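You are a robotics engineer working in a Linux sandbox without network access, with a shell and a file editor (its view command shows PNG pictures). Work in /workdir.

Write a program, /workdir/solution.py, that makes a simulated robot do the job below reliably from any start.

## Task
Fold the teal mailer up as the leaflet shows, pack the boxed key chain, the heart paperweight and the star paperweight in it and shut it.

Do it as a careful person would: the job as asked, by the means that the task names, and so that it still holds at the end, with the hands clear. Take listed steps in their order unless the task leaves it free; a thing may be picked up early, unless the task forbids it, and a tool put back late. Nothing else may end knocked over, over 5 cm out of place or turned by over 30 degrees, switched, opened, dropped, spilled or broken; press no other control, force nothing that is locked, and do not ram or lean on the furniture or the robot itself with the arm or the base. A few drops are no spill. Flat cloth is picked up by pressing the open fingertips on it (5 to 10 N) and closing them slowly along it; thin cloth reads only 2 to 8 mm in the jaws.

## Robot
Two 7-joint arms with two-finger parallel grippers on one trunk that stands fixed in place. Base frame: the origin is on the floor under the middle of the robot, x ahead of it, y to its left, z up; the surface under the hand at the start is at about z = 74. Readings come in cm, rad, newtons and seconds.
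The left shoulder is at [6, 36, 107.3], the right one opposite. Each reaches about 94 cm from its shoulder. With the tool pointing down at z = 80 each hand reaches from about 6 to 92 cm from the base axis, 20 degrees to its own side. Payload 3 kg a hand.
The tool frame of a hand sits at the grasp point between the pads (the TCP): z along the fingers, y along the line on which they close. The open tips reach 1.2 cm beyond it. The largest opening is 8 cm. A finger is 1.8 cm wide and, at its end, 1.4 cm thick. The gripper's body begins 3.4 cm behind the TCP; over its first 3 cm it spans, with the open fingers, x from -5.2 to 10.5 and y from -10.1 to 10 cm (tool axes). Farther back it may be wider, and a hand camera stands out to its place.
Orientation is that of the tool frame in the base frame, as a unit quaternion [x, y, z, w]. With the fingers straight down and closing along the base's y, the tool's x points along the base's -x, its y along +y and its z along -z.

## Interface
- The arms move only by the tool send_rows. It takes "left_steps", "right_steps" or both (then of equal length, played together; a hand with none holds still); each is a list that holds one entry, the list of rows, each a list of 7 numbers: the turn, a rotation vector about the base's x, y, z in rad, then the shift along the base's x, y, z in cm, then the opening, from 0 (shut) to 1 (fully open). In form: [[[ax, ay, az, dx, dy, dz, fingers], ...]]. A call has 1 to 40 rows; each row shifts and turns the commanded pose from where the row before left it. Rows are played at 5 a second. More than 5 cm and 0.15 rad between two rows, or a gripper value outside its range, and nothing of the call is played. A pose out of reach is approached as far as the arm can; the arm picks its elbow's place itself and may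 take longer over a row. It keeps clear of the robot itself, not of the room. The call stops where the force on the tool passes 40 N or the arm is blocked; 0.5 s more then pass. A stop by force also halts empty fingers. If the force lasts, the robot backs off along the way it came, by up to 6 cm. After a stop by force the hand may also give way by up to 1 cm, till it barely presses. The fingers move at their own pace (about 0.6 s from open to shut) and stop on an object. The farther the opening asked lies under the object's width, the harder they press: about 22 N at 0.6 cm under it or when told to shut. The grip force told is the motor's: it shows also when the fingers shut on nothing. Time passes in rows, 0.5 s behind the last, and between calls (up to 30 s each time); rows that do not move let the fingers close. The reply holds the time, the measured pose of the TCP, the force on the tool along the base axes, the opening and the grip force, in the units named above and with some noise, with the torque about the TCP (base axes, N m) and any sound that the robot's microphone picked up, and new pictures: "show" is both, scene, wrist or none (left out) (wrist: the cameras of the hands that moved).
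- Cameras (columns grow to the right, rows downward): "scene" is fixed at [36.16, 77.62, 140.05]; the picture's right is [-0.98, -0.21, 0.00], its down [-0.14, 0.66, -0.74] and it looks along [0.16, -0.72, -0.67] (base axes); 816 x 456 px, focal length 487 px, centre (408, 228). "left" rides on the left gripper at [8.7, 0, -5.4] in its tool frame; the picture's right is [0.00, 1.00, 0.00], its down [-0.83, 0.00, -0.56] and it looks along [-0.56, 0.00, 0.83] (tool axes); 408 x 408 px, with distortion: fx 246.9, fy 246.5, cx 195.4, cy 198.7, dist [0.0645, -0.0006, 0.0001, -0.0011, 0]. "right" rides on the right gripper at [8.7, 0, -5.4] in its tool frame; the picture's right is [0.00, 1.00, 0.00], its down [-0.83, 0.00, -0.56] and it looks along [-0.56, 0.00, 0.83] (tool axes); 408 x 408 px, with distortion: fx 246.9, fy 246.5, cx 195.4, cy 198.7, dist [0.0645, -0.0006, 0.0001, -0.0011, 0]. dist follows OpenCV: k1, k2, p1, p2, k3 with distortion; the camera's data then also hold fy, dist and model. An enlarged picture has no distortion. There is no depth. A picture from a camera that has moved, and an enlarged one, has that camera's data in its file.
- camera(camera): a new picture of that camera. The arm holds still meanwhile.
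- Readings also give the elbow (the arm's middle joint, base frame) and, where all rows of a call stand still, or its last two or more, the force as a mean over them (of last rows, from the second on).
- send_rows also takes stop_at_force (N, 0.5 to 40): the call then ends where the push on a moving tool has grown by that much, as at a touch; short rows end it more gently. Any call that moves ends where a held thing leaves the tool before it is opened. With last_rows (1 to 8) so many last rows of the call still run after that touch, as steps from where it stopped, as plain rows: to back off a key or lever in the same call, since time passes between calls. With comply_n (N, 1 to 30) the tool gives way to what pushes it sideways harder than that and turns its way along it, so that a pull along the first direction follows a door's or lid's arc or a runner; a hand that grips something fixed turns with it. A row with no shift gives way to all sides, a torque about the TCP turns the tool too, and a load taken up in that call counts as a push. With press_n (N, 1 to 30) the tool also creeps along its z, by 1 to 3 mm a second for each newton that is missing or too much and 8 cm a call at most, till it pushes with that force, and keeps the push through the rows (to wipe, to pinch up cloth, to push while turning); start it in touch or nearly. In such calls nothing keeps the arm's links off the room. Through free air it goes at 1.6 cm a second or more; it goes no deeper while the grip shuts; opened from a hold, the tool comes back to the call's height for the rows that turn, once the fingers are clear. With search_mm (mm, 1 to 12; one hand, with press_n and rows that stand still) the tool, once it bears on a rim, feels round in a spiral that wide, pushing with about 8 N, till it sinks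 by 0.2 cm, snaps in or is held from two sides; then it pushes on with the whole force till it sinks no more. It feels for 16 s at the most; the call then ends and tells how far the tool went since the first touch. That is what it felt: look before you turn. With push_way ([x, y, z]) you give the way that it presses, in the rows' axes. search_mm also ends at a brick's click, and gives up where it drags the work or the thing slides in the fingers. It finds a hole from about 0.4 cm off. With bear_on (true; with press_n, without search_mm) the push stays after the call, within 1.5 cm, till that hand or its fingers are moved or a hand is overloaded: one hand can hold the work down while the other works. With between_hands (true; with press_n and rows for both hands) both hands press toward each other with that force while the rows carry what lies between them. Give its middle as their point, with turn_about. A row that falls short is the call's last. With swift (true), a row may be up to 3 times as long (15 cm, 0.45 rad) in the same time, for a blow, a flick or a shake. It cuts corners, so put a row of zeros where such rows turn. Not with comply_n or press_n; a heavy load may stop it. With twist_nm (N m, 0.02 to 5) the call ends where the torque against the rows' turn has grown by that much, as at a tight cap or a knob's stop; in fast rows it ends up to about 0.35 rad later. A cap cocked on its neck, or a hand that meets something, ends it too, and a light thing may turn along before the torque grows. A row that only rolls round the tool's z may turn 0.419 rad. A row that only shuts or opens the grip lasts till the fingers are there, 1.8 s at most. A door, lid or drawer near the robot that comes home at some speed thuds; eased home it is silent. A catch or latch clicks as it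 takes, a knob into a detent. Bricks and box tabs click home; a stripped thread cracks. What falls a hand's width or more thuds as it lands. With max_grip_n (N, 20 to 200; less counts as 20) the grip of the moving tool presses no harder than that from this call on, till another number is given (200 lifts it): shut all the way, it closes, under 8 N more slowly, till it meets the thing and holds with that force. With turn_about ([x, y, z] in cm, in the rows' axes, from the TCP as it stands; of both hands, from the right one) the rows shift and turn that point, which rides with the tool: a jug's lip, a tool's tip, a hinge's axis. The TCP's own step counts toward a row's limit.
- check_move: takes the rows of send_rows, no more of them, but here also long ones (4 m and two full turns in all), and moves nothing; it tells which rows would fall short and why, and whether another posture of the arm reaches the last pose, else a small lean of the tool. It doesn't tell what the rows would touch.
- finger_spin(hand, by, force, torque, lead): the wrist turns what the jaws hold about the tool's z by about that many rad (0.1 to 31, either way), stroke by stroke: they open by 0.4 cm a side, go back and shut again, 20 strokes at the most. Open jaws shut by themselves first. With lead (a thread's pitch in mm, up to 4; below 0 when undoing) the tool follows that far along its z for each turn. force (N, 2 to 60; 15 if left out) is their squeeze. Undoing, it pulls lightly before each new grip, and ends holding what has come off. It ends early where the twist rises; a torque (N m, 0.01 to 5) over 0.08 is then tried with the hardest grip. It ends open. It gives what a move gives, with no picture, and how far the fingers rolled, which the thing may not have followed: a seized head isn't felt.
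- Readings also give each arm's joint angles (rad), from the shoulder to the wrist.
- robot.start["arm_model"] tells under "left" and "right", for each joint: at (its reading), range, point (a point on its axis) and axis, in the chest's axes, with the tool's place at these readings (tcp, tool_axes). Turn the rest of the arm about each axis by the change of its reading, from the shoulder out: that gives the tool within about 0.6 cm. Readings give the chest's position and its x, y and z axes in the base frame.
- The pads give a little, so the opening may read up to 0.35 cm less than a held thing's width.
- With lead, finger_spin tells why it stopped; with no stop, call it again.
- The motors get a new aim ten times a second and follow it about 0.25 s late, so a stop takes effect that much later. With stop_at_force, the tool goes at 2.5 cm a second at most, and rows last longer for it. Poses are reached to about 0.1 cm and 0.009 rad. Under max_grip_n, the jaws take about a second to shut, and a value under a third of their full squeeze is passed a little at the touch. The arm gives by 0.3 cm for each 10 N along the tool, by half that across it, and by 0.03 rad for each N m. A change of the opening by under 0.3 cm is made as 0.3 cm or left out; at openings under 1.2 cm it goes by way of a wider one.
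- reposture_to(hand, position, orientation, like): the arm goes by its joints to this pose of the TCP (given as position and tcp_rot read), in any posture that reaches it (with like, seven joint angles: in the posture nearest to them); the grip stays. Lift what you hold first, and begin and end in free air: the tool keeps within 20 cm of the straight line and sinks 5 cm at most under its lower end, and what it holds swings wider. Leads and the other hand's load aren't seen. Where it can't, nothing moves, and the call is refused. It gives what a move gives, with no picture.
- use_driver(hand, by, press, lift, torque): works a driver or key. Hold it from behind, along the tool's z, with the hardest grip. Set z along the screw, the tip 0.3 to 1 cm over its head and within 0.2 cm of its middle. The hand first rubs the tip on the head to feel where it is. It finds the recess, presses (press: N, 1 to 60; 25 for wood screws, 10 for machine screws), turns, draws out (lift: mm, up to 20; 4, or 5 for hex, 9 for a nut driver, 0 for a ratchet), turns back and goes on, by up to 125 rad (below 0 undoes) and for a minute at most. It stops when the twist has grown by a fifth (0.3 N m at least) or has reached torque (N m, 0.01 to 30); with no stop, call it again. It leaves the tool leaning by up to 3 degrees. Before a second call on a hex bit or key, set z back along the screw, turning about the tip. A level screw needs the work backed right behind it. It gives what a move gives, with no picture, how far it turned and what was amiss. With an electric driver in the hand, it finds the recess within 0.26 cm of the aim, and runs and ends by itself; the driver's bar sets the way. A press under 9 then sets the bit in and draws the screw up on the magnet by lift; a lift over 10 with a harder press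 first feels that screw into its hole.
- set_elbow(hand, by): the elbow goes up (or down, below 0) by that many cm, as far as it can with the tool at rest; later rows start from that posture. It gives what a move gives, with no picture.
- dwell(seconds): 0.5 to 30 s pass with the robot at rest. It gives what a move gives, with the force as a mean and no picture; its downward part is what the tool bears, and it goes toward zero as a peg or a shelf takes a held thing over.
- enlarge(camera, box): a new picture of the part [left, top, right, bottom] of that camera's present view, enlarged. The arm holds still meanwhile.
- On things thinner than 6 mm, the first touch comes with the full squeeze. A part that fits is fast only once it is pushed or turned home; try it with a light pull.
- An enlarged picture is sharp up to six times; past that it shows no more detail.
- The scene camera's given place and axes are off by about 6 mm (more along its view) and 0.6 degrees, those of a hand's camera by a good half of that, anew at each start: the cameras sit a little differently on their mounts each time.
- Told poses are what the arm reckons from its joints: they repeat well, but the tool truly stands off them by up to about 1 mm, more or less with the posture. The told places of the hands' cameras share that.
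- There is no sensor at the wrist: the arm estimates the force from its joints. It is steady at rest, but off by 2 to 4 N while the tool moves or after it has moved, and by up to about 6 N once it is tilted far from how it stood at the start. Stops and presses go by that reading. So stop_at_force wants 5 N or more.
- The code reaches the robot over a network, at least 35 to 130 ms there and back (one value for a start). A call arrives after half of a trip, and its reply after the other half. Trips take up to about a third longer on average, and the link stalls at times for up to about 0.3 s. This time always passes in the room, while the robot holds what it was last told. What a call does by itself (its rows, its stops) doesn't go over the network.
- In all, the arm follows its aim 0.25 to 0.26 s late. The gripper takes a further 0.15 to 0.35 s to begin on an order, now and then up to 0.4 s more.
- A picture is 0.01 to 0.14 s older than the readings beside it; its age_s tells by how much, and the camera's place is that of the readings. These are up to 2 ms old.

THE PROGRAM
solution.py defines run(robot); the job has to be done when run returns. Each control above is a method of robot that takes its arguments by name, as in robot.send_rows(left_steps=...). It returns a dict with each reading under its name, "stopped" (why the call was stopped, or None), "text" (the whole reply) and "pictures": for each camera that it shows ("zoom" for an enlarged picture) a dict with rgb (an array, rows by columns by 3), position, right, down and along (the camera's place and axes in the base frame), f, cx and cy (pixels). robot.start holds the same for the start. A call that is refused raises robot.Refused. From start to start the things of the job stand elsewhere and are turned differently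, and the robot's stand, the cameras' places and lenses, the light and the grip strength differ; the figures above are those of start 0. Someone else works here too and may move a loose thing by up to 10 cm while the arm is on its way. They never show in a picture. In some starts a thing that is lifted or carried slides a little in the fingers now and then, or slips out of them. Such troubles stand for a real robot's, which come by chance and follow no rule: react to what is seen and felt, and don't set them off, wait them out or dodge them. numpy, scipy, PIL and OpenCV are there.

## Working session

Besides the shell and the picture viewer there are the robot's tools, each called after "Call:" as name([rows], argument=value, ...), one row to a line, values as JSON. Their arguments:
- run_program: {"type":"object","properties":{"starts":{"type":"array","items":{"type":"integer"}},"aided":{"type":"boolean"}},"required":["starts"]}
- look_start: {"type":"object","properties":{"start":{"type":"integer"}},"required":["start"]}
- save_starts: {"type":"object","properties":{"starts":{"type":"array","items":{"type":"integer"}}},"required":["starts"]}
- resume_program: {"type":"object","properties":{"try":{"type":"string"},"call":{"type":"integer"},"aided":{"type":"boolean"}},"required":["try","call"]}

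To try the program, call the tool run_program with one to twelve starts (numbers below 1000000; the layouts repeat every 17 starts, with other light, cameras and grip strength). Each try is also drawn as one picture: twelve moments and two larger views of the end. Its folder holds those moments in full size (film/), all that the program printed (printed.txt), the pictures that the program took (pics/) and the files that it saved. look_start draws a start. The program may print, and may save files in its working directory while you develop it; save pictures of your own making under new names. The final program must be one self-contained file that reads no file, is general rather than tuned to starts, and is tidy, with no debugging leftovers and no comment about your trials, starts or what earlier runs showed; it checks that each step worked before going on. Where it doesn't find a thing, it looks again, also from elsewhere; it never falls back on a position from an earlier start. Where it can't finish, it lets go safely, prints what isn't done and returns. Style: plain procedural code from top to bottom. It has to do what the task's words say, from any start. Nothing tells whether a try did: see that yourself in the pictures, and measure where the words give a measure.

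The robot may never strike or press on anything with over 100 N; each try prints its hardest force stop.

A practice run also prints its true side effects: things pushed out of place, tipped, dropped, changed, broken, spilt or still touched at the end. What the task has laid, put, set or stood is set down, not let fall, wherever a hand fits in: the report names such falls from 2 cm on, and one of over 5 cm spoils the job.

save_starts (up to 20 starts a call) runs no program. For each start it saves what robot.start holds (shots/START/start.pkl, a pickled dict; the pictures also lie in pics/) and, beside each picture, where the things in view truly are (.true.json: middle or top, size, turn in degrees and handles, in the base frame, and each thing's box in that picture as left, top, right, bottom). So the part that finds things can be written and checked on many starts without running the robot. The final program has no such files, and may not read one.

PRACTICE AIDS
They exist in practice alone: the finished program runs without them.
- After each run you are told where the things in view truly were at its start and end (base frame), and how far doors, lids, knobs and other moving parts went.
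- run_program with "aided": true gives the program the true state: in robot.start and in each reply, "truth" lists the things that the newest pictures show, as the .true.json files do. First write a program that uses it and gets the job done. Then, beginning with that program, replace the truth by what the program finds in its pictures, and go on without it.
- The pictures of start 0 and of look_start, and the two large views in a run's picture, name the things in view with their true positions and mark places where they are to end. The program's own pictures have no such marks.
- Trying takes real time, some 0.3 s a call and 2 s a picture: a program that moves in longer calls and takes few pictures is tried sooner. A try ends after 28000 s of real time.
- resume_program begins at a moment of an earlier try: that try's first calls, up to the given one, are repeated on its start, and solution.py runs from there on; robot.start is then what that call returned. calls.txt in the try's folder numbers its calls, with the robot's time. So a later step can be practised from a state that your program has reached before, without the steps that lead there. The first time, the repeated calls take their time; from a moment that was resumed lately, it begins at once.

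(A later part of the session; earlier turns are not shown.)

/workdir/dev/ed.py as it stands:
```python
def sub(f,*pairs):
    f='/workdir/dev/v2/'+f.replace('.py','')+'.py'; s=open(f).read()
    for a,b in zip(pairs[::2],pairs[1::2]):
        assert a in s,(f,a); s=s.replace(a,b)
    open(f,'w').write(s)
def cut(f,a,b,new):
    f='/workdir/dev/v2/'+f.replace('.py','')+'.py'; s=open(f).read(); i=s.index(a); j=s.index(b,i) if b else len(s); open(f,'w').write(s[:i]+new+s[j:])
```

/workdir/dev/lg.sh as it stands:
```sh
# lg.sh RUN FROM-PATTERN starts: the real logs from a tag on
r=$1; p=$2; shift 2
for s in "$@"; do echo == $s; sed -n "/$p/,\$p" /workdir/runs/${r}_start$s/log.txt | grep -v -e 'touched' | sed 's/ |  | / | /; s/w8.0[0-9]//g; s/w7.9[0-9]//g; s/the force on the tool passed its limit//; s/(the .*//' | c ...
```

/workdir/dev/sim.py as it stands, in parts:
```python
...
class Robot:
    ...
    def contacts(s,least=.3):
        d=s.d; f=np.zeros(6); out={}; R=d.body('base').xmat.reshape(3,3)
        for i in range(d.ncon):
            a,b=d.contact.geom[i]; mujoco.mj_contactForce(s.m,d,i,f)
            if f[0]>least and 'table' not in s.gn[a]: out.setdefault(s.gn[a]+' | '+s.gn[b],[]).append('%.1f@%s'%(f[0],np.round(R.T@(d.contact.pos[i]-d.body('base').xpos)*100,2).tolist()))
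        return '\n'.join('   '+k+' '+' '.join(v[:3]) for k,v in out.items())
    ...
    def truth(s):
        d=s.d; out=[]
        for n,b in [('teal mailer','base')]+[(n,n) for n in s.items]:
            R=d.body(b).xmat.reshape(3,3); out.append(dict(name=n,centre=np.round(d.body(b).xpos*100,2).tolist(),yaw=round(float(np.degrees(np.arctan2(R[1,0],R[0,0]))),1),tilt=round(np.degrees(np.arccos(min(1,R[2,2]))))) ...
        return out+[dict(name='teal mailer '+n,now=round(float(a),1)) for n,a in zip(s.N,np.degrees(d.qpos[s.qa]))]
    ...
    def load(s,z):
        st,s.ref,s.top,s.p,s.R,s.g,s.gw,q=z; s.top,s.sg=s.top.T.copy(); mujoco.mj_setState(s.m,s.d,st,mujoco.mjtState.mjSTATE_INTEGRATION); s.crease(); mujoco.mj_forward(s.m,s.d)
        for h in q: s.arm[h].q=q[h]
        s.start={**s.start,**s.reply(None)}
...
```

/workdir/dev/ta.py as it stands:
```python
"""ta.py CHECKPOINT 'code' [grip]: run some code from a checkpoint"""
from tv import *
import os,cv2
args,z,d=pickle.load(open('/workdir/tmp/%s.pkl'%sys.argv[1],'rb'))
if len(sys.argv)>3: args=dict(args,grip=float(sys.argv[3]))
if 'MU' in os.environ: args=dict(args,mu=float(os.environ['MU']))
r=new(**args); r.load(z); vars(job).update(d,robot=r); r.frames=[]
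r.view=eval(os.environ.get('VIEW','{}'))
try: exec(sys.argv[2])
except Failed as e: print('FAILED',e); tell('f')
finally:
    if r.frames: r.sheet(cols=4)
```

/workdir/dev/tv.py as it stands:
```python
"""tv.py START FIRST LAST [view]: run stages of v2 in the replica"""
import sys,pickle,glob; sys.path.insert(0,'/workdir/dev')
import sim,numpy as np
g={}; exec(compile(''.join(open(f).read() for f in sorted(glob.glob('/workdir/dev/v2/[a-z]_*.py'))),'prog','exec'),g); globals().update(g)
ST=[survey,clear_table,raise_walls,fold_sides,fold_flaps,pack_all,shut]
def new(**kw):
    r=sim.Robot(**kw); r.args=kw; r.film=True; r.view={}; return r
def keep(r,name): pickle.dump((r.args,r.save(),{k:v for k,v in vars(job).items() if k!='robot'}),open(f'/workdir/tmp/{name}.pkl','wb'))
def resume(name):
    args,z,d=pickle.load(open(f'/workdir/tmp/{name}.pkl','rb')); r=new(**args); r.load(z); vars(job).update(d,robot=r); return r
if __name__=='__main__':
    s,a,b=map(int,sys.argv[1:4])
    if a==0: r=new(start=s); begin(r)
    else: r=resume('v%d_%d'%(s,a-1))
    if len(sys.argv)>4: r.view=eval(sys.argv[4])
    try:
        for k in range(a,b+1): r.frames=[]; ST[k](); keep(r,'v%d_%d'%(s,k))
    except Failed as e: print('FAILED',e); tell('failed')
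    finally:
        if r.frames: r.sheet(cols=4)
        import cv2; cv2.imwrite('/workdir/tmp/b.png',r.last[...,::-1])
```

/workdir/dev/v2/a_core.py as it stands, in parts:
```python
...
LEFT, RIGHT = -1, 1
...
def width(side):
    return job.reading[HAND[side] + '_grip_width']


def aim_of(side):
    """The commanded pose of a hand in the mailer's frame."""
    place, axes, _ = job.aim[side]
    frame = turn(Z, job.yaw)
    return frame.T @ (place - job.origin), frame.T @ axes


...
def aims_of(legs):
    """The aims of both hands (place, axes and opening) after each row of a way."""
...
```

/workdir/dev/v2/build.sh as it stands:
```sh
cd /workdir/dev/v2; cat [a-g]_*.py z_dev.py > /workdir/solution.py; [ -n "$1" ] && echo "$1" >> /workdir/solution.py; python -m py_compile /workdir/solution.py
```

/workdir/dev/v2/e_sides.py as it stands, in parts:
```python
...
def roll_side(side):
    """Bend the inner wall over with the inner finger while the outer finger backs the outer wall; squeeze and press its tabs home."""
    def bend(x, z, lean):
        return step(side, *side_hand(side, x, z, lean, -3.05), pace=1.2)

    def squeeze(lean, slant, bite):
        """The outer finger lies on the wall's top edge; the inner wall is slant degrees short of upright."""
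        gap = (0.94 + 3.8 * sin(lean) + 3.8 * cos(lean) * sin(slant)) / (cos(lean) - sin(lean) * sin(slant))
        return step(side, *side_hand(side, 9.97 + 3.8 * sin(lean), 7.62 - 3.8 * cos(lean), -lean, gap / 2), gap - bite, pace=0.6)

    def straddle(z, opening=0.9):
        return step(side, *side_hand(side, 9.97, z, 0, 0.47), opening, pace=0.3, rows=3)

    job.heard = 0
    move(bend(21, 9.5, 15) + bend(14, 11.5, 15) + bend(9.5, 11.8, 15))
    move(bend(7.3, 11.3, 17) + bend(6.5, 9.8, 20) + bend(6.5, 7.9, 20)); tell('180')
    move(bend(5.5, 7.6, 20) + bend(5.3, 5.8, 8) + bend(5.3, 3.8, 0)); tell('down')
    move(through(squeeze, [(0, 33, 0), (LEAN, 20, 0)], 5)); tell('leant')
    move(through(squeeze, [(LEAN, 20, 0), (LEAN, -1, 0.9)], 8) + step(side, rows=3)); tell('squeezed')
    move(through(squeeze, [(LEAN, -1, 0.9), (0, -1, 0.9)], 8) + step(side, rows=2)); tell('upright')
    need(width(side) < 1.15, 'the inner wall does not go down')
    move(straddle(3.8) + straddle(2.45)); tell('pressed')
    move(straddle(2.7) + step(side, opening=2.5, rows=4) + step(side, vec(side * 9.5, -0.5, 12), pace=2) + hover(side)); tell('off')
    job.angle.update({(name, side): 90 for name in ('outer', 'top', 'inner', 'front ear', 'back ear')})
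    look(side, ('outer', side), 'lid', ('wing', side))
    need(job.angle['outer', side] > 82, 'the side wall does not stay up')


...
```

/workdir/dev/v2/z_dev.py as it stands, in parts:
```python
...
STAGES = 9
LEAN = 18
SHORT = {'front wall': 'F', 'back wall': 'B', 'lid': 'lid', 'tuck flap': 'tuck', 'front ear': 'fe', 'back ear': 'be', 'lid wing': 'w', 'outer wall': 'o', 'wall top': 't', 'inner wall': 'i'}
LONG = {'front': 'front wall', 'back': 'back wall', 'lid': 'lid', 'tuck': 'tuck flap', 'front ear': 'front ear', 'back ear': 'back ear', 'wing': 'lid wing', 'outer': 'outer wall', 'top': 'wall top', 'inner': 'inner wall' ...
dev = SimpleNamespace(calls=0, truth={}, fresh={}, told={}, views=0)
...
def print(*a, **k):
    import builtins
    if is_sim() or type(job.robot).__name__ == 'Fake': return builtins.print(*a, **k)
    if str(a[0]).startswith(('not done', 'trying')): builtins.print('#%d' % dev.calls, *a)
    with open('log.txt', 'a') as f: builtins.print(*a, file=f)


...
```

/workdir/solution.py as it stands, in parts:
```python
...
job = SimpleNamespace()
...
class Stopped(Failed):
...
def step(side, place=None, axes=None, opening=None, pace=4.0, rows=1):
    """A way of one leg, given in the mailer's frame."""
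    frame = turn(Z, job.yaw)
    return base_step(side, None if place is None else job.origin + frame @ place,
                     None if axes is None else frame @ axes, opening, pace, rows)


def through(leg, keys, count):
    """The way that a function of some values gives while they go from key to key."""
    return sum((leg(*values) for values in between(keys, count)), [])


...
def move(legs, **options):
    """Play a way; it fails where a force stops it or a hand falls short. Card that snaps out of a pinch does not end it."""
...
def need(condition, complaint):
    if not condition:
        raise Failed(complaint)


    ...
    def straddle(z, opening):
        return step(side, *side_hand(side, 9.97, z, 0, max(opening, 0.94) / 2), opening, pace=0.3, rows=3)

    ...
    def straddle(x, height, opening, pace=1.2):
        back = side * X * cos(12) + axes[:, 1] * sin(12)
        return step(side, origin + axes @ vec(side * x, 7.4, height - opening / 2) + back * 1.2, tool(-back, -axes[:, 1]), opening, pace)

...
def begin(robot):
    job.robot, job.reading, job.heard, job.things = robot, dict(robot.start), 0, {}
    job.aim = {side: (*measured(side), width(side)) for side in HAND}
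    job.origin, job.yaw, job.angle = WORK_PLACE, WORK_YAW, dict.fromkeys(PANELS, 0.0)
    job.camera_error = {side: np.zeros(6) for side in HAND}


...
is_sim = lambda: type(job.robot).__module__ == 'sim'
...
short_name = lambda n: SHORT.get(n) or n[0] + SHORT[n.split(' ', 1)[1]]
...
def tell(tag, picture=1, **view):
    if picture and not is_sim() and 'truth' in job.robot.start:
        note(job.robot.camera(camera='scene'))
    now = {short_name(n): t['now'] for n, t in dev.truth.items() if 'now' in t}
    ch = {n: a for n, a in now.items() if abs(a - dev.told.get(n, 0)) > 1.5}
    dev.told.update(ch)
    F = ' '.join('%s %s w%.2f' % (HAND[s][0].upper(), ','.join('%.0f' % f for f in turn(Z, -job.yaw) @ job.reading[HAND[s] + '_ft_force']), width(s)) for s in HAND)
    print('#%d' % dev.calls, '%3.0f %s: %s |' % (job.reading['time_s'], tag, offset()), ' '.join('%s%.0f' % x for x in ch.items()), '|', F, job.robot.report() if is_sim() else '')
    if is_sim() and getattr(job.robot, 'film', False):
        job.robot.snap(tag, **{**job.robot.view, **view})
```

```bash
cd /workdir/dev; sed -n '/def contacts/,/def low/p' sim.py | cut -c1-220; cat > ../tmp/t.py <<'E'
old=g['move']
def mv(legs,**k):
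    for leg in legs:
        old([leg],**k); t={x['name'].replace('teal mailer ',''):x for x in r.truth()}
        print(' '.join('%.1f'%t['left '+n]['now'] for n in ('outer wall','wall top','inner wall')),'w%.2f'%width(LEFT),np.round(aim_of(LEFT)[0],2),[c for c in r.contacts(.5) if 'inner' in str(c)] if r.contacts(.5) else '')
g['move']=mv
roll_side(LEFT)
E
python ta.py roll3 "$(cat ../tmp/t.py)" 10 | sed -n '22,45p' | cut -c1-260
```

```text
    def contacts(s,least=.3):
        d=s.d; f=np.zeros(6); out={}; R=d.body('base').xmat.reshape(3,3)
        for i in range(d.ncon):
            a,b=d.contact.geom[i]; mujoco.mj_contactForce(s.m,d,i,f)
            if f[0]>least and 'table' not in s.gn[a]: out.setdefault(s.gn[a]+' | '+s.gn[b],[]).append('%.1f@%s'%(f[0],np.round(R.T@(d.contact.pos[i]-d.body('base').xpos)*100,2).tolist()))
        return '\n'.join('   '+k+' '+' '.join(v[:3]) for k,v in out.items())
    def low(s,k,v): s.notes[k]=min(s.notes.get(k,99),v)
90.3 79.3 91.6 w2.53 [-9.45 -0.5   4.72] []
90.3 75.3 98.9 w2.23 [-9.55 -0.5   4.75] []
90.3 73.6 105.1 w1.89 [-9.65 -0.5   4.78] []
90.3 75.9 104.4 w1.75 [-9.75 -0.5   4.82] []
90.3 76.3 104.0 w1.75 [-9.75 -0.5   4.82] []
#23 335 squeezed: d -0.2,0.2,0.1 -1/0 | lt76 li104 | L -1,-1,2 w1.75 R 2,1,1 w0.70 R.palm>r lid wing:3 R.bracket>r lid wing:3 L.shank>l outer wall:11
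90.3 76.4 103.9 w1.60 [-9.73 -0.5   4.85] []
90.3 76.5 103.8 w1.45 [-9.7  -0.5   4.88] []
90.3 76.6 103.7 w1.30 [-9.67 -0.5   4.91] []
90.3 76.7 103.5 w1.15 [-9.64 -0.5   4.94] []
90.3 76.9 103.4 w1.06 [-9.62 -0.5   4.96] []
90.2 77.0 103.2 w1.00 [-9.59 -0.5   4.98] []
90.3 77.1 103.1 w0.93 [-9.56 -0.5   5.  ] []
90.2 77.3 102.9 w0.90 [-9.53 -0.5   5.02] []
90.2 77.6 102.6 w0.90 [-9.53 -0.5   5.02] []
#32 342 upright: d -0.1,0.3,0.2 -1/0 | lw23 rw14 | L -3,-2,0 w0.90 R 3,2,1 w0.70 R.palm>r lid wing:3 R.bracket>r lid wing:2 L.shank>l outer wall:11
90.3 78.4 100.9 w0.99 [-9.5 -0.5  5. ] []
89.6 76.1 99.3 w1.27 [-9.5  -0.5   3.65] []
#34 345 pressed: d -0.1,0.2,0.2 -1/0 | li99 | L -1,-0,21 w1.27 R 3,1,1 w0.70 R.palm>r lid wing:2 R.bracket>r lid wing:2 L.palm>l wall top:10
89.6 76.1 99.5 w1.26 [-9.5 -0.5  3.9] []
89.6 76.1 99.3 w2.50 [-9.5 -0.5  3.9] []
89.6 75.6 99.8 w2.50 [-9.5 -0.5 12. ] []
89.6 75.6 99.8 w2.50 [-18.  -3.  17.] []
#38 350 off: d -0.2,0.2,0.2 -1/0 |  | L 0,0,0 w2.50 R 1,0,1 w0.69 R.palm>r lid wing:2 R.bracket>r lid wing:2 L.palm>l wall top:10
```

```bash
cd /workdir/dev; cat > ../tmp/t.py <<'E'
old=g['move']; n=[0]
def mv(legs,**k):
    if dev.told.get('stop'):
        for a in aims_of(legs):
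            old([{LEFT:(*a[LEFT],9,1)}]); t={x['name'].replace('teal mailer ',''):x for x in r.truth()}
            print(' '.join('%.1f'%t['left '+n]['now'] for n in ('outer wall','wall top','inner wall')),'w%.2f'%width(LEFT),np.round(aim_of(LEFT)[0],2))
            n[0]+=1
            if n[0] in (3,5,6): print('\n'.join(l for l in r.contacts(.5).split('\n') if 'right' not in l))
            if n[0]>7: sys.exit()
    else: old(legs,**k)
g['move']=mv
ot=g['tell']
def tl(tag,*a):
    if tag=='upright': dev.told['stop']=1
g['tell']=tl
roll_side(LEFT)
E
python ta.py roll3 "$(cat ../tmp/t.py)" 10 | cut -c1-200
```

```text
90.3 78.6 100.7 w0.99 [-9.52 -0.5   5.01]
90.3 79.0 100.4 w0.99 [-9.51 -0.5   5.01]
90.3 79.3 100.0 w0.99 [-9.5 -0.5  5. ]
   left outer wall#0 | left front ear#0 1.9@[-9.64, -6.16, 7.15]
   left outer wall#0 | left tip#a 2.6@[-9.94, -1.87, 5.59] 1.8@[-9.95, -1.87, 3.69]
90.2 73.9 103.9 w1.08 [-9.5  -0.5   4.73]
90.1 74.1 102.5 w1.16 [-9.5  -0.5   4.46]
   base#0 | left inner wall#1 2.0@[-8.91, -4.15, 0.14] 2.0@[-8.91, -2.3, 0.14]
   base#0 | left inner wall#2 2.0@[-8.91, 2.3, 0.14] 2.0@[-8.91, 4.15, 0.14]
   left outer wall#0 | left tip#a 4.3@[-9.96, -1.82, 3.33] 2.8@[-9.95, -1.82, 5.23]
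   left tip#b | left inner wall#0 5.4@[-8.8, -0.02, 3.33]
89.9 75.1 100.7 w1.23 [-9.5  -0.5   4.19]
   base#0 | left inner wall#1 2.1@[-8.79, -2.3, 0.14] 2.1@[-8.79, -4.15, 0.14]
   base#0 | left inner wall#2 2.1@[-8.79, 4.15, 0.14] 2.1@[-8.79, 2.3, 0.14]
   left outer wall#0 | left tip#a 4.0@[-9.97, -1.82, 3.11] 0.5@[-9.97, -0.02, 3.11] 3.7@[-9.98, -1.82, 5.01]
   left tip#b | left inner wall#0 7.7@[-8.73, -0.02, 3.12]
89.8 75.6 100.0 w1.25 [-9.5  -0.5   3.92]
89.7 75.9 99.7 w1.25 [-9.5  -0.5   3.65]
```

```bash
cd /workdir/dev; python - <<'E'
from ed import *
cut('e_sides',"    move(through(squeeze, [(0, 33, 0), (LEAN","    move(straddle(2.7) + step(side, opening=2.5","""    for slant in (33, 10):
        move(through(squeeze, [(0, slant, 0), (22, min(slant, 20), 0)], 5)); tell('leant')
        move(through(squeeze, [(22, min(slant, 20), 0), (22, -1, 0.9)], 8) + step(side, rows=3)); tell('squeezed')
        move(through(squeeze, [(22, -1, 0.9), (0, -1, 0.9)], 8) + straddle(3.3, 0)); tell('upright')
        if width(side) < 1.1:
            move(straddle(3.3)); tell('0.9')
            move(straddle(2.45)); tell('pressed')
        if job.heard:
            break
    need(width(side) < 1.1, 'the inner wall does not go down')
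""")
sub('z_dev',"\nLEAN = 18","", "    now = {short_name(n)", "    if not is_sim(): pickle.dump({k: v for k, v in vars(job).items() if k not in ('robot', 'reading')}, open('state%03d.pkl' % dev.calls, 'wb'))\n    now = {short_name(n)")
E
cat > res.py <<'E'
"""res.py RUNDIR STATEFILE 'code': build a solution.py that goes on from a saved state; prints the call to resume at"""
import sys,pickle,os,numpy as np,textwrap
os.system('sh /workdir/dev/v2/build.sh')
z=pickle.load(open('/workdir/runs/%s/%s.pkl'%(sys.argv[1],sys.argv[2]),'rb'))
state,call=(z[3],z[5]) if sys.argv[2].startswith('view') else (z,int(sys.argv[2][5:]))
open('/workdir/solution.py','a').write('''

def run(robot):
    begin(robot)
    vars(job).update(pickle.loads(%r)); dev.calls = %d
    try:
%s
    except Failed as failure:
        print('not done:', failure); tell('FAILED')
'''%(pickle.dumps(state),call,textwrap.indent(sys.argv[3],' '*8)))
print('resume at call',call)
E
for c in "0.55 0.55 10" "0.55 0.55 8" "0.9 0.9 10" "0.55 0.9 22"; do set -- $c; echo MU $1 PAD $2 GRIP $3; MU=$1 PAD=$2 python ta.py roll3 "roll_side(LEFT)" $3 | sed 's/R.[a-z]*>r lid wing:[0-9]*//g' | cut -c1-120 | grep -v -e ' 180' -e ' down' -e leant; done; ls ../runs/054_start18/view*| tail -1; grep -B1 -A1 '  v2[0-9]' ../runs/054_start18/log.txt | tail -4 | cut -c1-150
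```

```text
MU 0.55 PAD 0.55 GRIP 10
#5 324 squeezed: d -0.2,0.3,0.1 -1/0 | lt77 li103 | L -1,-1,2 w2.04 R 2,1,2 w0.70   L.shank>l outer wall:11
    heard: click, click
#6 327 upright: d -0.1,0.3,0.1 -1/0 | lt90 li90 | L -5,-1,10 w0.91 R 3,2,2 w0.70   L.shank>l outer wall:11
#7 328 0.9: d -0.1,0.3,0.1 -1/0 |  | L -4,-0,2 w0.98 R 3,1,2 w0.70  
#8 329 pressed: d -0.1,0.3,0.1 -1/0 |  | L -4,0,17 w0.98 R 3,1,2 w0.70   L.palm>l wall top:9
#9 333 off: d -0.2,0.2,0.2 -1/0 | lw23 rw15 | L 0,0,0 w2.50 R 1,0,1 w0.70   L.palm>l wall top:7
  v0 q0.99 d 0.1,-0.1,0.2 -0/0 lo92/90 lid-63/-61 lw24/23
MU 0.55 PAD 0.55 GRIP 8
#5 324 squeezed: d -0.2,0.2,0.1 -1/0 | lt76 li104 | L -2,-1,2 w2.09 R 1,1,2 w0.70   L.shank>l outer wall:9
    heard: click, click
#6 327 upright: d -0.1,0.2,0.1 -1/0 | lt90 li90 | L -4,-1,8 w0.92 R 3,2,1 w0.70   L.shank>l outer wall:10
#7 328 0.9: d -0.1,0.2,0.1 -1/0 |  | L -4,-0,2 w0.98 R 3,1,1 w0.70  
#8 329 pressed: d -0.1,0.2,0.2 -1/0 | lw24 rw15 | L -4,0,17 w0.97 R 3,1,1 w0.70   L.palm>l wall top:9
#9 333 off: d -0.2,0.2,0.2 -1/0 |  | L 0,0,0 w2.50 R 1,0,1 w0.70   L.palm>l wall top:7
  v0 q0.99 d 0.1,-0.1,0.2 -0/0 lo92/90 lid-62/-60 lw24/23
MU 0.9 PAD 0.9 GRIP 10
#5 324 squeezed: d -0.1,0.2,0.1 -1/0 | lt76 li104 | L -0,-1,1 w2.05 R 2,1,3 w0.71   L.shank>l outer wall:10
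#6 327 upright: d -0.1,0.2,0.1 -1/0 | lt80 li101 | L -5,-2,13 w0.91 R 2,1,3 w0.70   L.shank>l outer wall:11
    heard: click, click
#7 328 0.9: d -0.1,0.2,0.1 -1/0 | lt90 li90 | L -4,-0,3 w0.98 R 2,1,2 w0.70  
#8 329 pressed: d -0.1,0.2,0.1 -1/0 |  | L -4,0,17 w0.98 R 2,1,2 w0.70   L.palm>l wall top:8
#9 333 off: d -0.2,0.2,0.2 -1/0 | lw23 | L 0,0,0 w2.50 R 2,0,2 w0.70   L.palm>l wall top:8
  v0 q0.98 d 0.1,-0.0,0.2 -0/0 lo91/90 lid-63/-61 lw24/23
MU 0.55 PAD 0.9 GRIP 22
#5 324 squeezed: d -0.1,0.2,0.1 -1/0 | lt76 li104 | L 1,-1,2 w2.03 R 2,1,4 w0.69   L.shank>l outer wall:11
#6 327 upright: d -0.1,0.2,0.1 -1/0 | lt63 li116 | L -5,-1,15 w0.86 R 2,1,4 w0.69   L.shank>l outer wall:12
#7 328 0.9: d -0.1,0.2,0.1 -1/0 | lt74 li104 | L -2,-1,5 w1.08 R 2,1,4 w0.69  
#8 329 pressed: d -0.1,0.2,0.1 -1/0 | lw24 li102 | L -2,-0,22 w1.17 R 2,1,4 w0.69   L.palm>l wall top:10
#10 334 squeezed: d -0.1,0.1,0.1 -0/0 | lt74 li106 | L 0,-0,2 w2.02 R 1,-0,3 w0.69   L.shank>l outer wall:6
#11 337 upright: d -0.1,0.1,0.1 -0/0 | lt63 li117 | L -5,-1,16 w0.86 R 2,0,2 w0.69   L.shank>l outer wall:7
#12 338 0.9: d -0.1,0.1,0.1 -0/0 | lt74 li104 | L -2,-0,6 w1.09 R 2,0,2 w0.69  
#13 339 pressed: d -0.1,0.1,0.1 -0/0 | li101 | L -1,0,22 w1.18 R 2,0,2 w0.68   L.palm>l wall top:12
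#13 339 f: d -0.1,0.1,0.1 -0/0 |  | L -1,0,22 w1.18 R 2,0,2 w0.68 
../runs/054_start18/view24.pkl
--
#164 298 ear squeezed: d 0.0,0.2,0.2 0/0 | B87 rbe172 | L -2,-6,10 w0.64 R 1,1,12 w0.64 
  v24 q0.98 d 0.0,-0.0,0.2 -1/0 lid-52/-53 lfe90/?
#172 311 lifted: d -0.2,-0.1,2.9 -4/22 | B89 lbe103 rfe-27 | L 0,-0,-1 w6.47 R 1,0,0 w0.59 
```

```bash
cd /workdir/dev; python - <<'E'
from ed import *
cut('e_sides',"    for slant in (33, 10):","    move(straddle(2.7) + step(side, opening=2.5","""    for slant in (33, 10):
        move(through(squeeze, [(0, slant, 0), (20, min(slant, 20), 0)], 5)); tell('leant')
        move(through(squeeze, [(20, min(slant, 20), 0), (20, -1, 0.9)], 7) + step(side, rows=2)); tell('squeezed')
        move(through(squeeze, [(20, -1, 0.9), (2, -1, 0.9)], 6)); tell('upright')
        closed = width(side) < 1.2
        move(through(squeeze, [(2, -1, 0.9), (20, -1, 1.2)], 6)); tell('seated')
        move(squeeze(20, -1, -0.1) + step(side, rows=2) + through(squeeze, [(20, -1, -0.1), (0, 0, -0.3)], 4) + straddle(3.8)); tell('loose')
        if closed:
            move(straddle(2.45)); tell('pressed')
        if job.heard:
            break
    need(closed and width(side) < 1.1, 'the inner wall does not go down')
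""")
E
for c in "0.55 0.55 10" "0.55 0.55 8" "0.9 0.9 10" "0.55 0.9 22"; do set -- $c; echo MU $1 PAD $2 GRIP $3; MU=$1 PAD=$2 python ta.py roll3 "roll_side(LEFT)" $3 | sed 's/R.[a-z]*>r lid wing:[0-9]*//g' | cut -c1-120 | grep -v -e ' 180' -e ' down' -e leant -e off: -e ' v0'; done
```

```text
MU 0.55 PAD 0.55 GRIP 10
#5 324 squeezed: d -0.2,0.2,0.1 -1/0 | lbe90 lt78 li102 | L -0,-1,2 w1.90 R 2,1,3 w0.70   L.shank>l outer wall:11
#6 326 upright: d -0.2,0.2,0.1 -1/0 |  | L -3,-1,1 w0.92 R 2,1,2 w0.70   L.shank>l outer wall:11
    heard: click, click
#7 327 seated: d -0.2,0.2,0.1 -1/0 | lt90 li90 | L -0,-1,4 w1.87 R 2,1,2 w0.70   L.shank>l outer wall:11
#8 330 loose: d -0.1,0.2,0.1 -1/0 | lw23 | L -4,-1,1 w0.98 R 3,1,1 w0.70  
#9 332 pressed: d -0.1,0.2,0.2 -1/0 | rw15 | L -4,0,17 w0.97 R 3,1,1 w0.70   L.palm>l wall top:9
MU 0.55 PAD 0.55 GRIP 8
#5 324 squeezed: d -0.2,0.2,0.1 -1/0 | lt73 li106 | L -2,-1,1 w2.05 R -0,1,2 w0.70   L.shank>l outer wall:9
#6 326 upright: d -0.2,0.2,0.1 -1/0 | lt76 | L -4,-1,1 w0.93 R 2,1,2 w0.70   L.shank>l outer wall:10
    heard: click, click
#7 327 seated: d -0.2,0.2,0.1 -1/0 | lt90 li90 | L -1,-1,3 w1.92 R 2,1,1 w0.70   L.shank>l outer wall:9
#8 330 loose: d -0.1,0.2,0.2 -1/0 | lw23 rw15 | L -3,-1,1 w0.97 R 3,1,1 w0.70   L.shank>l outer wall:1
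#9 332 pressed: d -0.1,0.2,0.2 -1/0 |  | L -4,0,17 w0.97 R 3,1,1 w0.70   L.palm>l wall top:9
MU 0.9 PAD 0.9 GRIP 10
#5 324 squeezed: d -0.2,0.2,0.1 -1/0 | lt76 li104 | L -1,-1,2 w1.89 R 0,1,3 w0.71   L.shank>l outer wall:11
#6 326 upright: d -0.2,0.2,0.1 -1/0 |  | L -4,-1,1 w0.92 R 1,1,3 w0.70   L.shank>l outer wall:11
    heard: click, click
#7 327 seated: d -0.2,0.2,0.1 -1/0 | lt91 li90 | L -0,-1,5 w1.84 R 1,1,2 w0.70   L.shank>l outer wall:12
#8 330 loose: d -0.1,0.2,0.1 -1/0 | lw23 | L -4,-1,1 w0.98 R 3,1,2 w0.70  
#9 332 pressed: d -0.1,0.2,0.1 -1/0 |  | L -4,0,17 w0.98 R 3,1,2 w0.70   L.palm>l wall top:9
MU 0.55 PAD 0.9 GRIP 22
#5 324 squeezed: d -0.1,0.2,0.1 -1/0 | lt76 li105 | L 1,-1,2 w1.88 R 2,1,4 w0.69   L.shank>l outer wall:10
#6 326 upright: d -0.1,0.2,0.2 -1/0 | lbe90 lt63 li117 | L -2,-2,0 w0.87 R 2,1,4 w0.69   L.shank>l outer wall:13
    heard: click, click
#7 327 seated: d -0.1,0.2,0.1 -1/0 | lt91 li90 | L 1,-1,5 w1.75 R 2,1,4 w0.69   L.shank>l outer wall:16
#8 330 loose: d -0.1,0.2,0.1 -1/0 | lw23 | L -3,-1,1 w0.97 R 3,1,4 w0.69  
#9 332 pressed: d -0.1,0.2,0.1 -1/0 |  | L -3,0,17 w0.96 R 3,1,3 w0.69   L.palm>l wall top:9
```

```bash
cd /workdir/dev; python res.py 054_start18 view24 "measure(LEFT, 'lid', ('front ear', LEFT), held=True)
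move(hover(LEFT))
raise_side(LEFT, BACK)
roll_side(LEFT)
move(hover(LEFT))
hold_front(LEFT, 88.5)
release_back(RIGHT)
look(RIGHT, 'lid', ('front ear', RIGHT))
fold_front_ear(RIGHT)
raise_side(RIGHT, FRONT)
roll_side(RIGHT)
fold_flaps(); pack_all(); shut()"; sed -n '165,170p' ../runs/054_start18/calls.txt; (GRIP=10 OMP_NUM_THREADS=1 nice python tv.py 3 3 6 > ../tmp/r3.txt 2>&1 &)
```

```text
resume at call 168
165 302.9 s send_rows
166 304.0 s send_rows
167 305.6 s send_rows
168 305.8 s camera
169 307.6 s send_rows
170 308.8 s send_rows
```

Call:
resume_program(try="054_start18", call=168, aided=true)

```text
start 18: the program ran to its end; ended at 641 s after 181 calls; force stops 0; side effects: none; picture: runs/055_start18/film.png
truly, at the start (base frame, cm): teal mailer middle [51.5, 18.1, 74.1], turned -8.0 degrees; boxed key chain middle [46.5, -13.8, 74.8], turned -92.0 degrees; teal mailer inside top [51.6, 18.5, 74.3], turned -8.0 degrees; heart paperweight middle [61.6, -6.4, 74.8], turned 138.0 degrees; star paperweight middle [37.0, -19.1, 74.8], turned -179.0 degrees; teal mailer back wall middle [52.9, 27.8, 74.1], turned to -0.0 degrees (shut 90.0, open 0.0); teal mailer right front ear middle [62.3, 6.9, 74.1], turned to -0.0 degrees (shut 90.0, open 0.0); teal mailer left back ear middle [40.7, 29.4, 74.1], turned to 0.0 degrees (shut 90.0, open 0.0); teal mailer lid middle [54.2, 37.4, 74.1], turned to -0.0 degrees (shut 90.0, open 0.0); teal mailer left outer wall middle [38.1, 20.0, 74.1], turned to -0.0 degrees (shut 90.0, open 0.0); teal mailer right back ear middle [65.0, 26.0, 74.1], turned to 0.0 degrees (shut 90.0, open 0.0); teal mailer left lid wing middle [42.9, 39.0, 74.1], turned to 0.0 degrees (shut 90.0, open 0.0);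 blue t-shirt middle [76.3, -46.1, 76.2], its own corners (two of the hem, then the upper outer ends) [[75.7, -43.0, 74.1], [73.8, -45.3, 74.2], [79.0, -51.1, 74.1], [67.6, -44.5, 74.6]], the middle of its top edge [84.3, -44.8, 75.2], 25% lying open; teal mailer left wall top middle [34.2, 20.6, 74.1], turned to 0.0 degrees (shut 90.0, open 0.0); teal mailer front wall middle [50.2, 8.4, 74.1], turned to 0.0 degrees (shut 90.0, open 0.0); teal mailer right outer wall middle [64.9, 16.3, 74.1], turned to 0.0 degrees (shut 90.0, open 0.0)
truly, at the end (base frame, cm): teal mailer middle [47.6, 9.5, 74.1], turned -89.0 degrees; boxed key chain middle [47.8, 13.2, 75.1], turned -87.0 degrees; teal mailer inside top [48.0, 9.5, 74.3], turned -89.0 degrees; heart paperweight middle [45.6, 6.0, 75.1], turned -178.0 degrees; star paperweight middle [50.7, 5.0, 75.1], turned -174.0 degrees; teal mailer left wall top middle [47.4, 19.0, 81.5], turned to 83.4 degrees (shut 90.0, open 0.0); teal mailer right wall top middle [47.8, 0.0, 81.5], turned to 83.7 degrees (shut 90.0, open 0.0); teal mailer right outer wall middle [47.8, -0.4, 77.8], turned to 89.7 degrees (shut 90.0, open 0.0); teal mailer right lid wing middle [47.8, 1.0, 78.7], turned to 94.3 degrees (shut 90.0, open 0.0); teal mailer right inner wall middle [47.8, 0.3, 77.9], turned to 95.7 degrees (shut 90.0, open 0.0); teal mailer left outer wall middle [47.4, 19.3, 77.8], turned to 89.7 degrees (shut 90.0, open 0.0); teal mailer left lid wing middle [47.4, 18.0, 78.7], turned to 94.2 degrees (shut 90.0, open 0.0); teal mailer right back ear middle [51.1, 0.0, 77.6], turned to 89.6 degrees (shut 90.0, open 0.0); teal mailer left inner wall middle [47.4, 18.6, 77.9], turned to 96.0 degrees (shut 90.0, open 0.0);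 teal mailer right front ear middle [44.3, -0.1, 77.7], turned to 89.6 degrees (shut 90.0, open 0.0); teal mailer lid middle [47.6, 9.5, 81.4], turned to 89.2 degrees (shut 90.0, open 0.0)
truly, parts that move: teal mailer back wall turns from 90 (shut) to 0 (open) degrees: -0 at the start, -0.7 to 135.4 on the way, 91 at the end; teal mailer right front ear turns from 90 (shut) to 0 (open) degrees: -0 at the start, -68 to 164.3 on the way, 89.6 at the end; teal mailer left back ear turns from 90 (shut) to 0 (open) degrees: 0 at the start, -1.5 to 172 on the way, 90 at the end; teal mailer lid turns from 90 (shut) to 0 (open) degrees: -0 at the start, -96.8 to 89.2 on the way, 89.2 at the end; teal mailer left outer wall turns from 90 (shut) to 0 (open) degrees: -0 at the start, -0.4 to 90.5 on the way, 89.7 at the end; teal mailer right back ear turns from 90 (shut) to 0 (open) degrees: 0 at the start, -1.4 to 172 on the way, 89.6 at the end; teal mailer left lid wing turns from 90 (shut) to 0 (open) degrees: 0 at the start, -28.8 to 168 on the way, 94.2 at the end; teal mailer left wall top turns from 90 (shut) to 0 (open) degrees: 0 at the start, 0 to 98.6 on the way, 83.4 at the end
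```

```bash
cd /workdir; sh dev/lg.sh 055 'upright' 18 | cut -c1-135; ls runs/055_start18/film; tail -3 tmp/r3.txt | cut -c1-150; grep '\[' tmp/r3.txt | sed 's/|.*\[/ [/' | cut -c1-100
```

```text
== 18
#178 321 upright: d -0.3,0.3,0.2 -2/0 | li9 lt10 lo90 lfe90 | L -2,-1,-1 w6.49 R 1,-1,18 w0.59 
#180 324 let go: d -0.3,0.3,0.2 -2/0 | li1 lt1 | L 0,0,-1 w3.28 R 2,-1,19 w0.59 
#183 330 180: d -0.3,0.3,0.1 -1/0 | li12 lt87 lo85 | L -1,1,2 w3.30 R 1,-1,18 w0.59 
#185 332 down: d -0.2,0.3,0.1 -1/0 | lbe93 li47 lt98 lo90 lfe93 | L -6,1,3 w3.41 R 2,-1,17 w0.59 
#187 334 leant: d -0.2,0.2,0.2 -1/0 | li58 lw12 | L 1,-1,-0 w4.20 R 2,-1,18 w0.59 
#189 336 squeezed: d -0.3,0.3,0.1 -1/0 | lbe90 li110 lt69 lfe90 | L 3,1,2 w1.67 R 2,-1,17 w0.59 
#191 338 upright: d -0.2,0.2,0.2 -1/0 | li112 | L -6,-3,-2 w0.92 R 2,-0,17 w0.59 
    heard: click, click
#193 340 seated: d -0.2,0.3,0.2 -1/0 | li100 lt80 | L 1,-2,1 w1.54 R 2,-0,16 w0.59 
#195 344 loose: d -0.2,0.3,0.2 -1/1 | F88 | L -6,-2,-1 w1.01 R 4,-1,16 w0.59 
#197 345 pressed: d -0.2,0.3,0.1 -1/0 | li97 lt82 | L -7,-3,12 w1.03 R 4,-1,15 w0.59 
#199 350 off: d -0.2,0.3,0.2 -1/0 | L -1,-0,-1 w2.53 R 3,-1,16 w0.59 
  v2 q0.96 d -0.1,-0.1,0.2 -0/0 lo91/90 lid-51/-52 lw9/?
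#204 359 holds: d 0.0,0.2,0.1 0/0 | L 1,0,12 w0.29 R 2,-1,16 w0.62 
  v3 q0.95 d -0.1,-0.0,0.2 -0/0 lid-51/-52 rfe-25/-26
#210 375 ear in: d -0.2,0.2,0.2 0/0 | rbe103 rfe164 | L -0,0,11 w0.29 R 1,-1,1 w0.00 
#212 377 ear free: d -0.2,0.2,0.2 0/0 | rfe92 | L 0,0,10 w0.29 R 1,-0,-0 w0.00 
#215 381 lifted: d -0.2,0.8,2.9 0/23 | ro-2 F90 | L -0,-0,-2 w0.29 R 1,-0,1 w6.51 
#218 385 down: d -0.2,0.1,0.2 1/1 | ro15 rt7 ri6 | L -1,-2,13 w0.29 R 0,-1,1 w6.49 
#220 390 upright: d -0.2,0.1,0.2 1/0 | ro90 | L -1,-2,13 w0.29 R 1,-1,0 w6.51 
#222 393 let go: d -0.2,0.1,0.2 1/0 | ro45 rt1 ri1 | L -1,-2,12 w0.29 R -1,-1,0 w3.30 
#225 399 180: d -0.3,0.2,0.2 1/0 | ro85 rt85 ri11 | L 0,-2,10 w0.29 R -1,0,5 w3.32 
#227 400 down: d -0.3,0.1,0.2 1/0 | rbe90 ro89 rt98 rfe90 ri50 | L 0,-1,12 w0.29 R -2,-1,2 w3.32 
#229 403 leant: d -0.2,0.1,0.2 1/0 | ri63 | L 0,-2,11 w0.29 R -3,-2,1 w4.29 
#231 406 squeezed: d 0.1,0.1,0.2 0/0 | rt71 ri109 | L 6,-0,12 w0.29 R -8,-4,0 w1.56 
#233 408 upright: d 0.0,0.1,0.3 0/1 | rt63 ri117 | L 2,-1,14 w0.29 R -1,-2,-1 w0.90 
#235 410 seated: d 0.1,0.1,0.2 0/0 | rt77 ri104 | L 6,1,12 w0.29 R -7,-3,0 w1.54 
#237 415 loose: d -0.1,0.2,0.2 0/0 | rt78 ri102 | L 2,-0,14 w0.29 R -1,-2,2 w0.97 
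    heard: click, click
#239 416 pressed: d -0.1,0.2,0.1 0/0 | B89 rt83 ri97 | L 2,1,12 w0.29 R 1,-3,14 w0.99 
#241 420 off: d -0.1,0.1,0.2 0/0 | ri95 | L 1,1,11 w0.29 R 0,-1,1 w2.46 
  v4 q0.97 d -0.0,-0.1,0.2 -1/0 ro91/90 lid-51/-53 rw-5/?
#245 429 wing pinched: d -0.0,0.1,0.2 0/1 | rw8 lid-50 | L 1,0,12 w0.29 R 1,-0,-1 w0.26 
#250 448 wing squeezed: d -0.2,0.3,0.3 1/1 | rw167 | L -0,0,10 w0.29 R 2,-0,0 w1.12 
#252 452 wing done: d -0.1,0.2,0.2 1/1 | rw95 | L -0,0,9 w0.29 R 2,-0,-1 w5.96 
#254 458 holds: d -0.0,0.0,0.2 0/1 | L -0,-2,9 w0.29 R 1,-0,10 w0.29 
  v5 q0.96 d -0.1,-0.1,0.2 0/1 lid-50/-54 lw4/11 rw89/95
#259 472 wing pinched: d -0.1,0.0,0.1 0/0 | lw7 | L 1,0,-1 w0.29 R 2,-1,11 w0.29 
#264 492 wing squeezed: d -0.0,0.1,0.2 -1/1 | lw168 | L -1,-1,-3 w1.10 R 1,-2,10 w0.29 
#266 496 wing done: d -0.1,-0.1,0.2 0/0 | lw95 | L 0,-1,-2 w6.01 R 2,-1,12 w0.29 
  v6 q0.96 d -0.1,-0.1,0.2 0/0 lid-52/-56
#271 507 tuck pinched: d -0.1,-0.1,0.2 0/1 | lid-36 tuck12 | L 1,-2,-2 w0.29 R 2,-2,11 w0.29 
#273 512 tuck bent: d -0.1,-0.1,0.1 0/0 | lid-82 tuck115 | L 0,3,9 w0.51 R 1,-1,10 w0.29 
#275 516 tuck free: d -0.1,-0.1,0.2 0/0 | lid-56 tuck64 | L -1,-1,-1 w2.97 R 2,-2,11 w0.29 
  v7 q0.98 d -0.1,-0.0,0.2 0/0 lid-54/? tuck63/?
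  v8 sta 0.87 e-0.1,0.1 1; box 0.91 e0.1,-0.0 1; hea 0.84 e0.1,-0.3 1
  v9 box 0.93 e0.1,0.0 1
#286 535 gripped: d -0.2,-0.2,0.1 0/0 | L -1,-0,-1  R -0,-1,1 w5.15 
  v10 q0.81 d -0.4,-0.4,0.1 -3/0 lid-50/-56 tuck68/?
#292 544 in: d -0.4,-0.4,0.1 -3/0 | L -1,0,-1  R 0,-2,1 w5.15 
#294 548 packed: d -0.4,-0.4,0.1 -3/0 | L -1,1,-1  R 1,-1,1 w6.36 
  v11 sta 0.84 e-0.2,-0.1 1; hea 0.82 e0.0,-0.3 1
  v12 hea 0.89 e0.1,-0.3 1
#301 558 gripped: d -0.4,-0.4,0.1 -3/0 | L 0,0,-2  R -1,-2,1 w4.36 
  v13 q0.81 d -0.5,-0.5,0.1 -4/0 lid-49/-56 tuck70/?
#307 566 in: d -0.5,-0.5,0.1 -4/0 | L -0,-0,-2  R -2,-2,0 w4.36 
#309 570 packed: d -0.5,-0.5,0.1 -4/0 | L -0,0,-2  R -0,-1,1 w5.57 
  v14 sta 0.83 e-0.0,0.2 4
  v15 sta 0.85 e-0.2,0.2 4
#316 579 gripped: d -0.5,-0.5,0.1 -4/0 | L -0,1,-2  R -0,-2,2 w4.20 
  v16 q0.77 d -0.5,-0.6,0.1 -5/0 lid-48/-56 tuck70/?
#322 586 in: d -0.6,-0.5,0.2 -4/0 | lid-69 | L -1,-1,-2  R 1,-2,4 w4.20 
#324 590 packed: d -0.1,-0.8,0.1 -3/0 | lid-59 | L -1,-1,-2  R -0,-1,0 w5.39 
  v17 box 0.85 e0.2,0.1 -4; hea 0.84 e0.1,-0.4 5
  v18 q0.79 d -0.3,-0.4,0.1 -2/0 lid-53/-59 tuck68/63 rw97/95
  v19 q0.98 d 0.1,-0.1,0.1 -0/0 lid-56/-59 tuck65/63 lw91/95
  v20 q0.97 d 0.0,-0.1,0.1 -0/0 lid-56/-59 tuck65/?
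#333 602 holds: d 0.0,-0.1,0.1 -0/0 | L -1,-1,10 w7.00 R 0,0,0  
#336 612 28: d 0.0,-0.1,0.1 -0/0 | B91 lid23 | L -1,-0,9 w7.00 R 2,1,1 w0.00 
#339 617 42: d 0.2,0.2,0.1 2/0 | lid40 tuck112 | L -1,-0,8 w7.00 R 2,-1,3 w5.17 
#341 619 66: d 0.2,0.2,0.1 2/0 | lid63 tuck109 | L -1,-1,8 w7.00 R 3,-3,5 w5.17 
#344 628 pressed: d 0.6,-0.2,0.1 -1/0 | L -1,0,1 w7.00 R 2,0,4 w5.06 
#347 637 shut: d 0.6,-0.2,0.1 -1/0 | L -1,0,-1 w7.00 R -0,-1,0 w5.06 
  v21 q0.96 d 0.0,0.1,0.1 -1/0 lid91/89 tuck90/?
00_0s.png
01_103s.png
02_210s.png
03_340s.png
04_385s.png
05_411s.png
06_452s.png
07_516s.png
08_548s.png
09_590s.png
10_617s.png
11_641s.png
#147 600 pressed: d 0.0,-0.4,0.1 -2/0 | F84 B90 lid91 tuck89 rw88 | L 0,-0,8 w7.00 R -1,0,3 w5.10 R.shank>lid:2
#149 609 shut: d 0.0,-0.4,0.1 -2/0 | F86 lw88 | L 0,0,0 w7.00 R 0,0,0 w5.10 
  v0 q0.93 d -0.2,0.4,0.1 -2/0 lid90/91 tuck94/89
#2 256 ear in: d 0.1,0.1,0.2 -0/0  [l q4 0.7]
#53 384 leant: d -0.2,0.1,0.1 1/0  [arms 2.6]
#54 387 squeezed: d 0.0,0.0,0.1 0/0  [arms 2.7]
#59 396 leant: d 0.0,-0.0,0.1 -0/0  [arms 2.9]
#60 399 squeezed: d 0.1,-0.0,0.1 -0/0  [arms 2.9]
```

View /workdir/runs/055_start18/film.png

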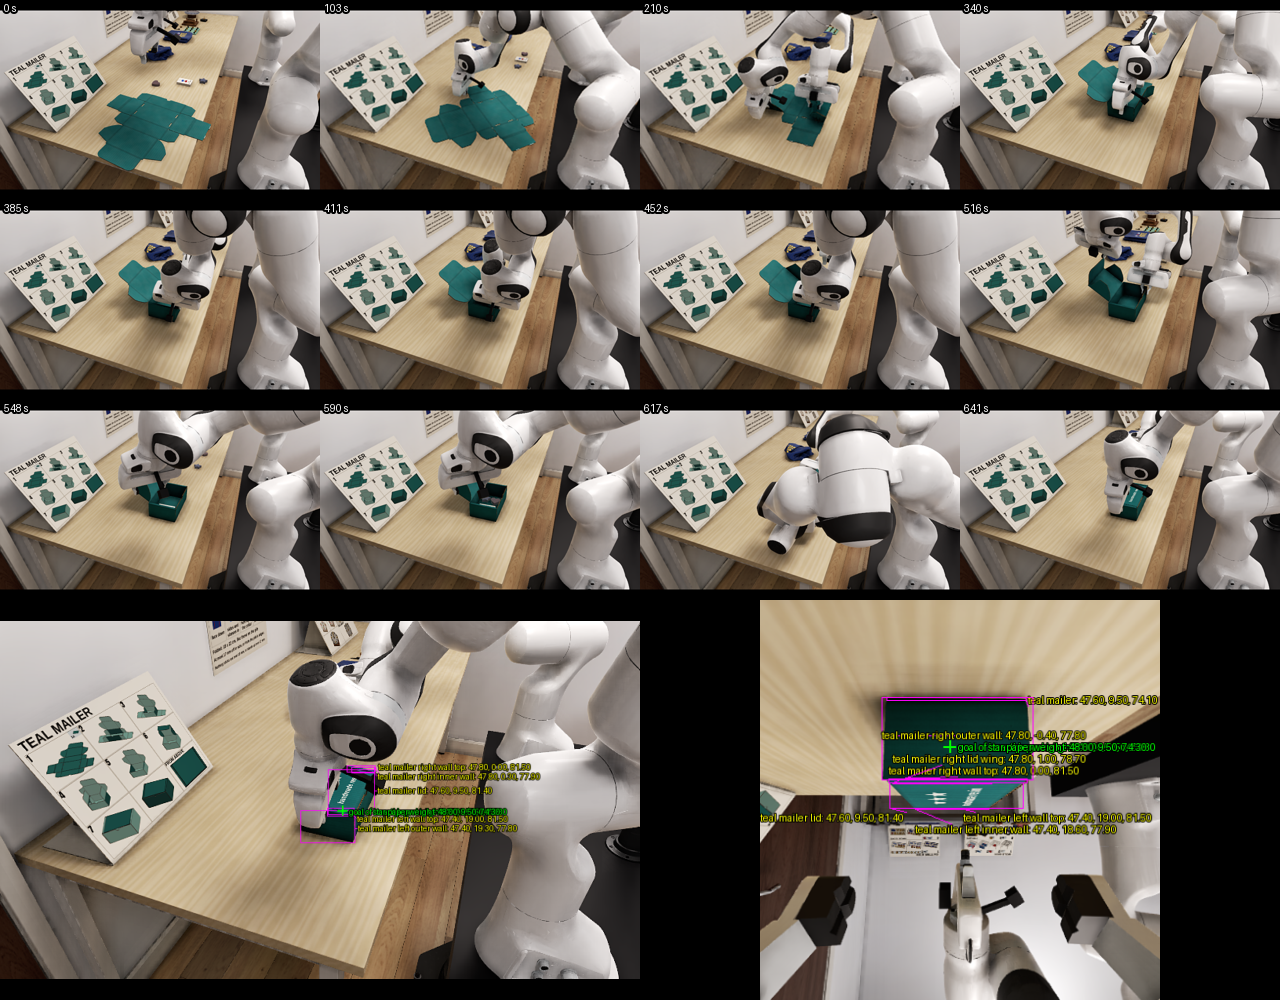

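```bash
cd /workdir/dev; cat vo.py vs.py | cut -c1-240
```

```text
"""offline use of saved views"""
import sys; sys.path.insert(0,'/workdir/dev')
from tv import *
import vs
class Fake:
    start={}
    def camera(s,camera): return dict(s.reading,text='',pictures={camera:s.picture},truth=[])
def restore(spec):
    side,picture,reading,state,truth,calls=vs.load(spec); r=Fake(); r.reading,r.picture=reading,picture
    vars(job).update(state,robot=r,reading={}); g['keep_view']=lambda *a:0; v=take_picture(side); dev.fresh=truth; return v
if __name__=='__main__':
    for run in sys.argv[1:]:
        for k in range(6,40):
            try: v=restore('%s:%d'%(run,k))
            except IndexError: break
            if v.side==RIGHT: dev.views=k; print(run,'h%.0f'%(v.eye[2]-74),end=''); find_things(v)
"""vs.py cols width RUN:view ... -> tmp/a.png"""
import sys,pickle,glob,cv2,numpy as np
def path(spec):
    r,v=spec.split(':'); return glob.glob('/workdir/runs/%s*/**/view%02d.pkl'%(r.replace('_','_start'),int(v)),recursive=True)[0]
def load(spec):
    d=list(pickle.load(open(path(spec),'rb'))); d[1]['rgb']=cv2.imdecode(d[1]['rgb'],1); return d
def sheet(ims,cols,w):
    F=[cv2.resize(i,(w,w*i.shape[0]//i.shape[1]),interpolation=cv2.INTER_AREA) for i in ims]; F+=[F[0]*0]*(-len(F)%cols)
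    cv2.imwrite('/workdir/tmp/a.png',np.vstack([np.hstack(F[i:i+cols]) for i in range(0,len(F),cols)]))
if __name__=='__main__':
    sheet([load(s)[1]['rgb'][...,::-1] for s in sys.argv[3:]],int(sys.argv[1]),int(sys.argv[2]))
```

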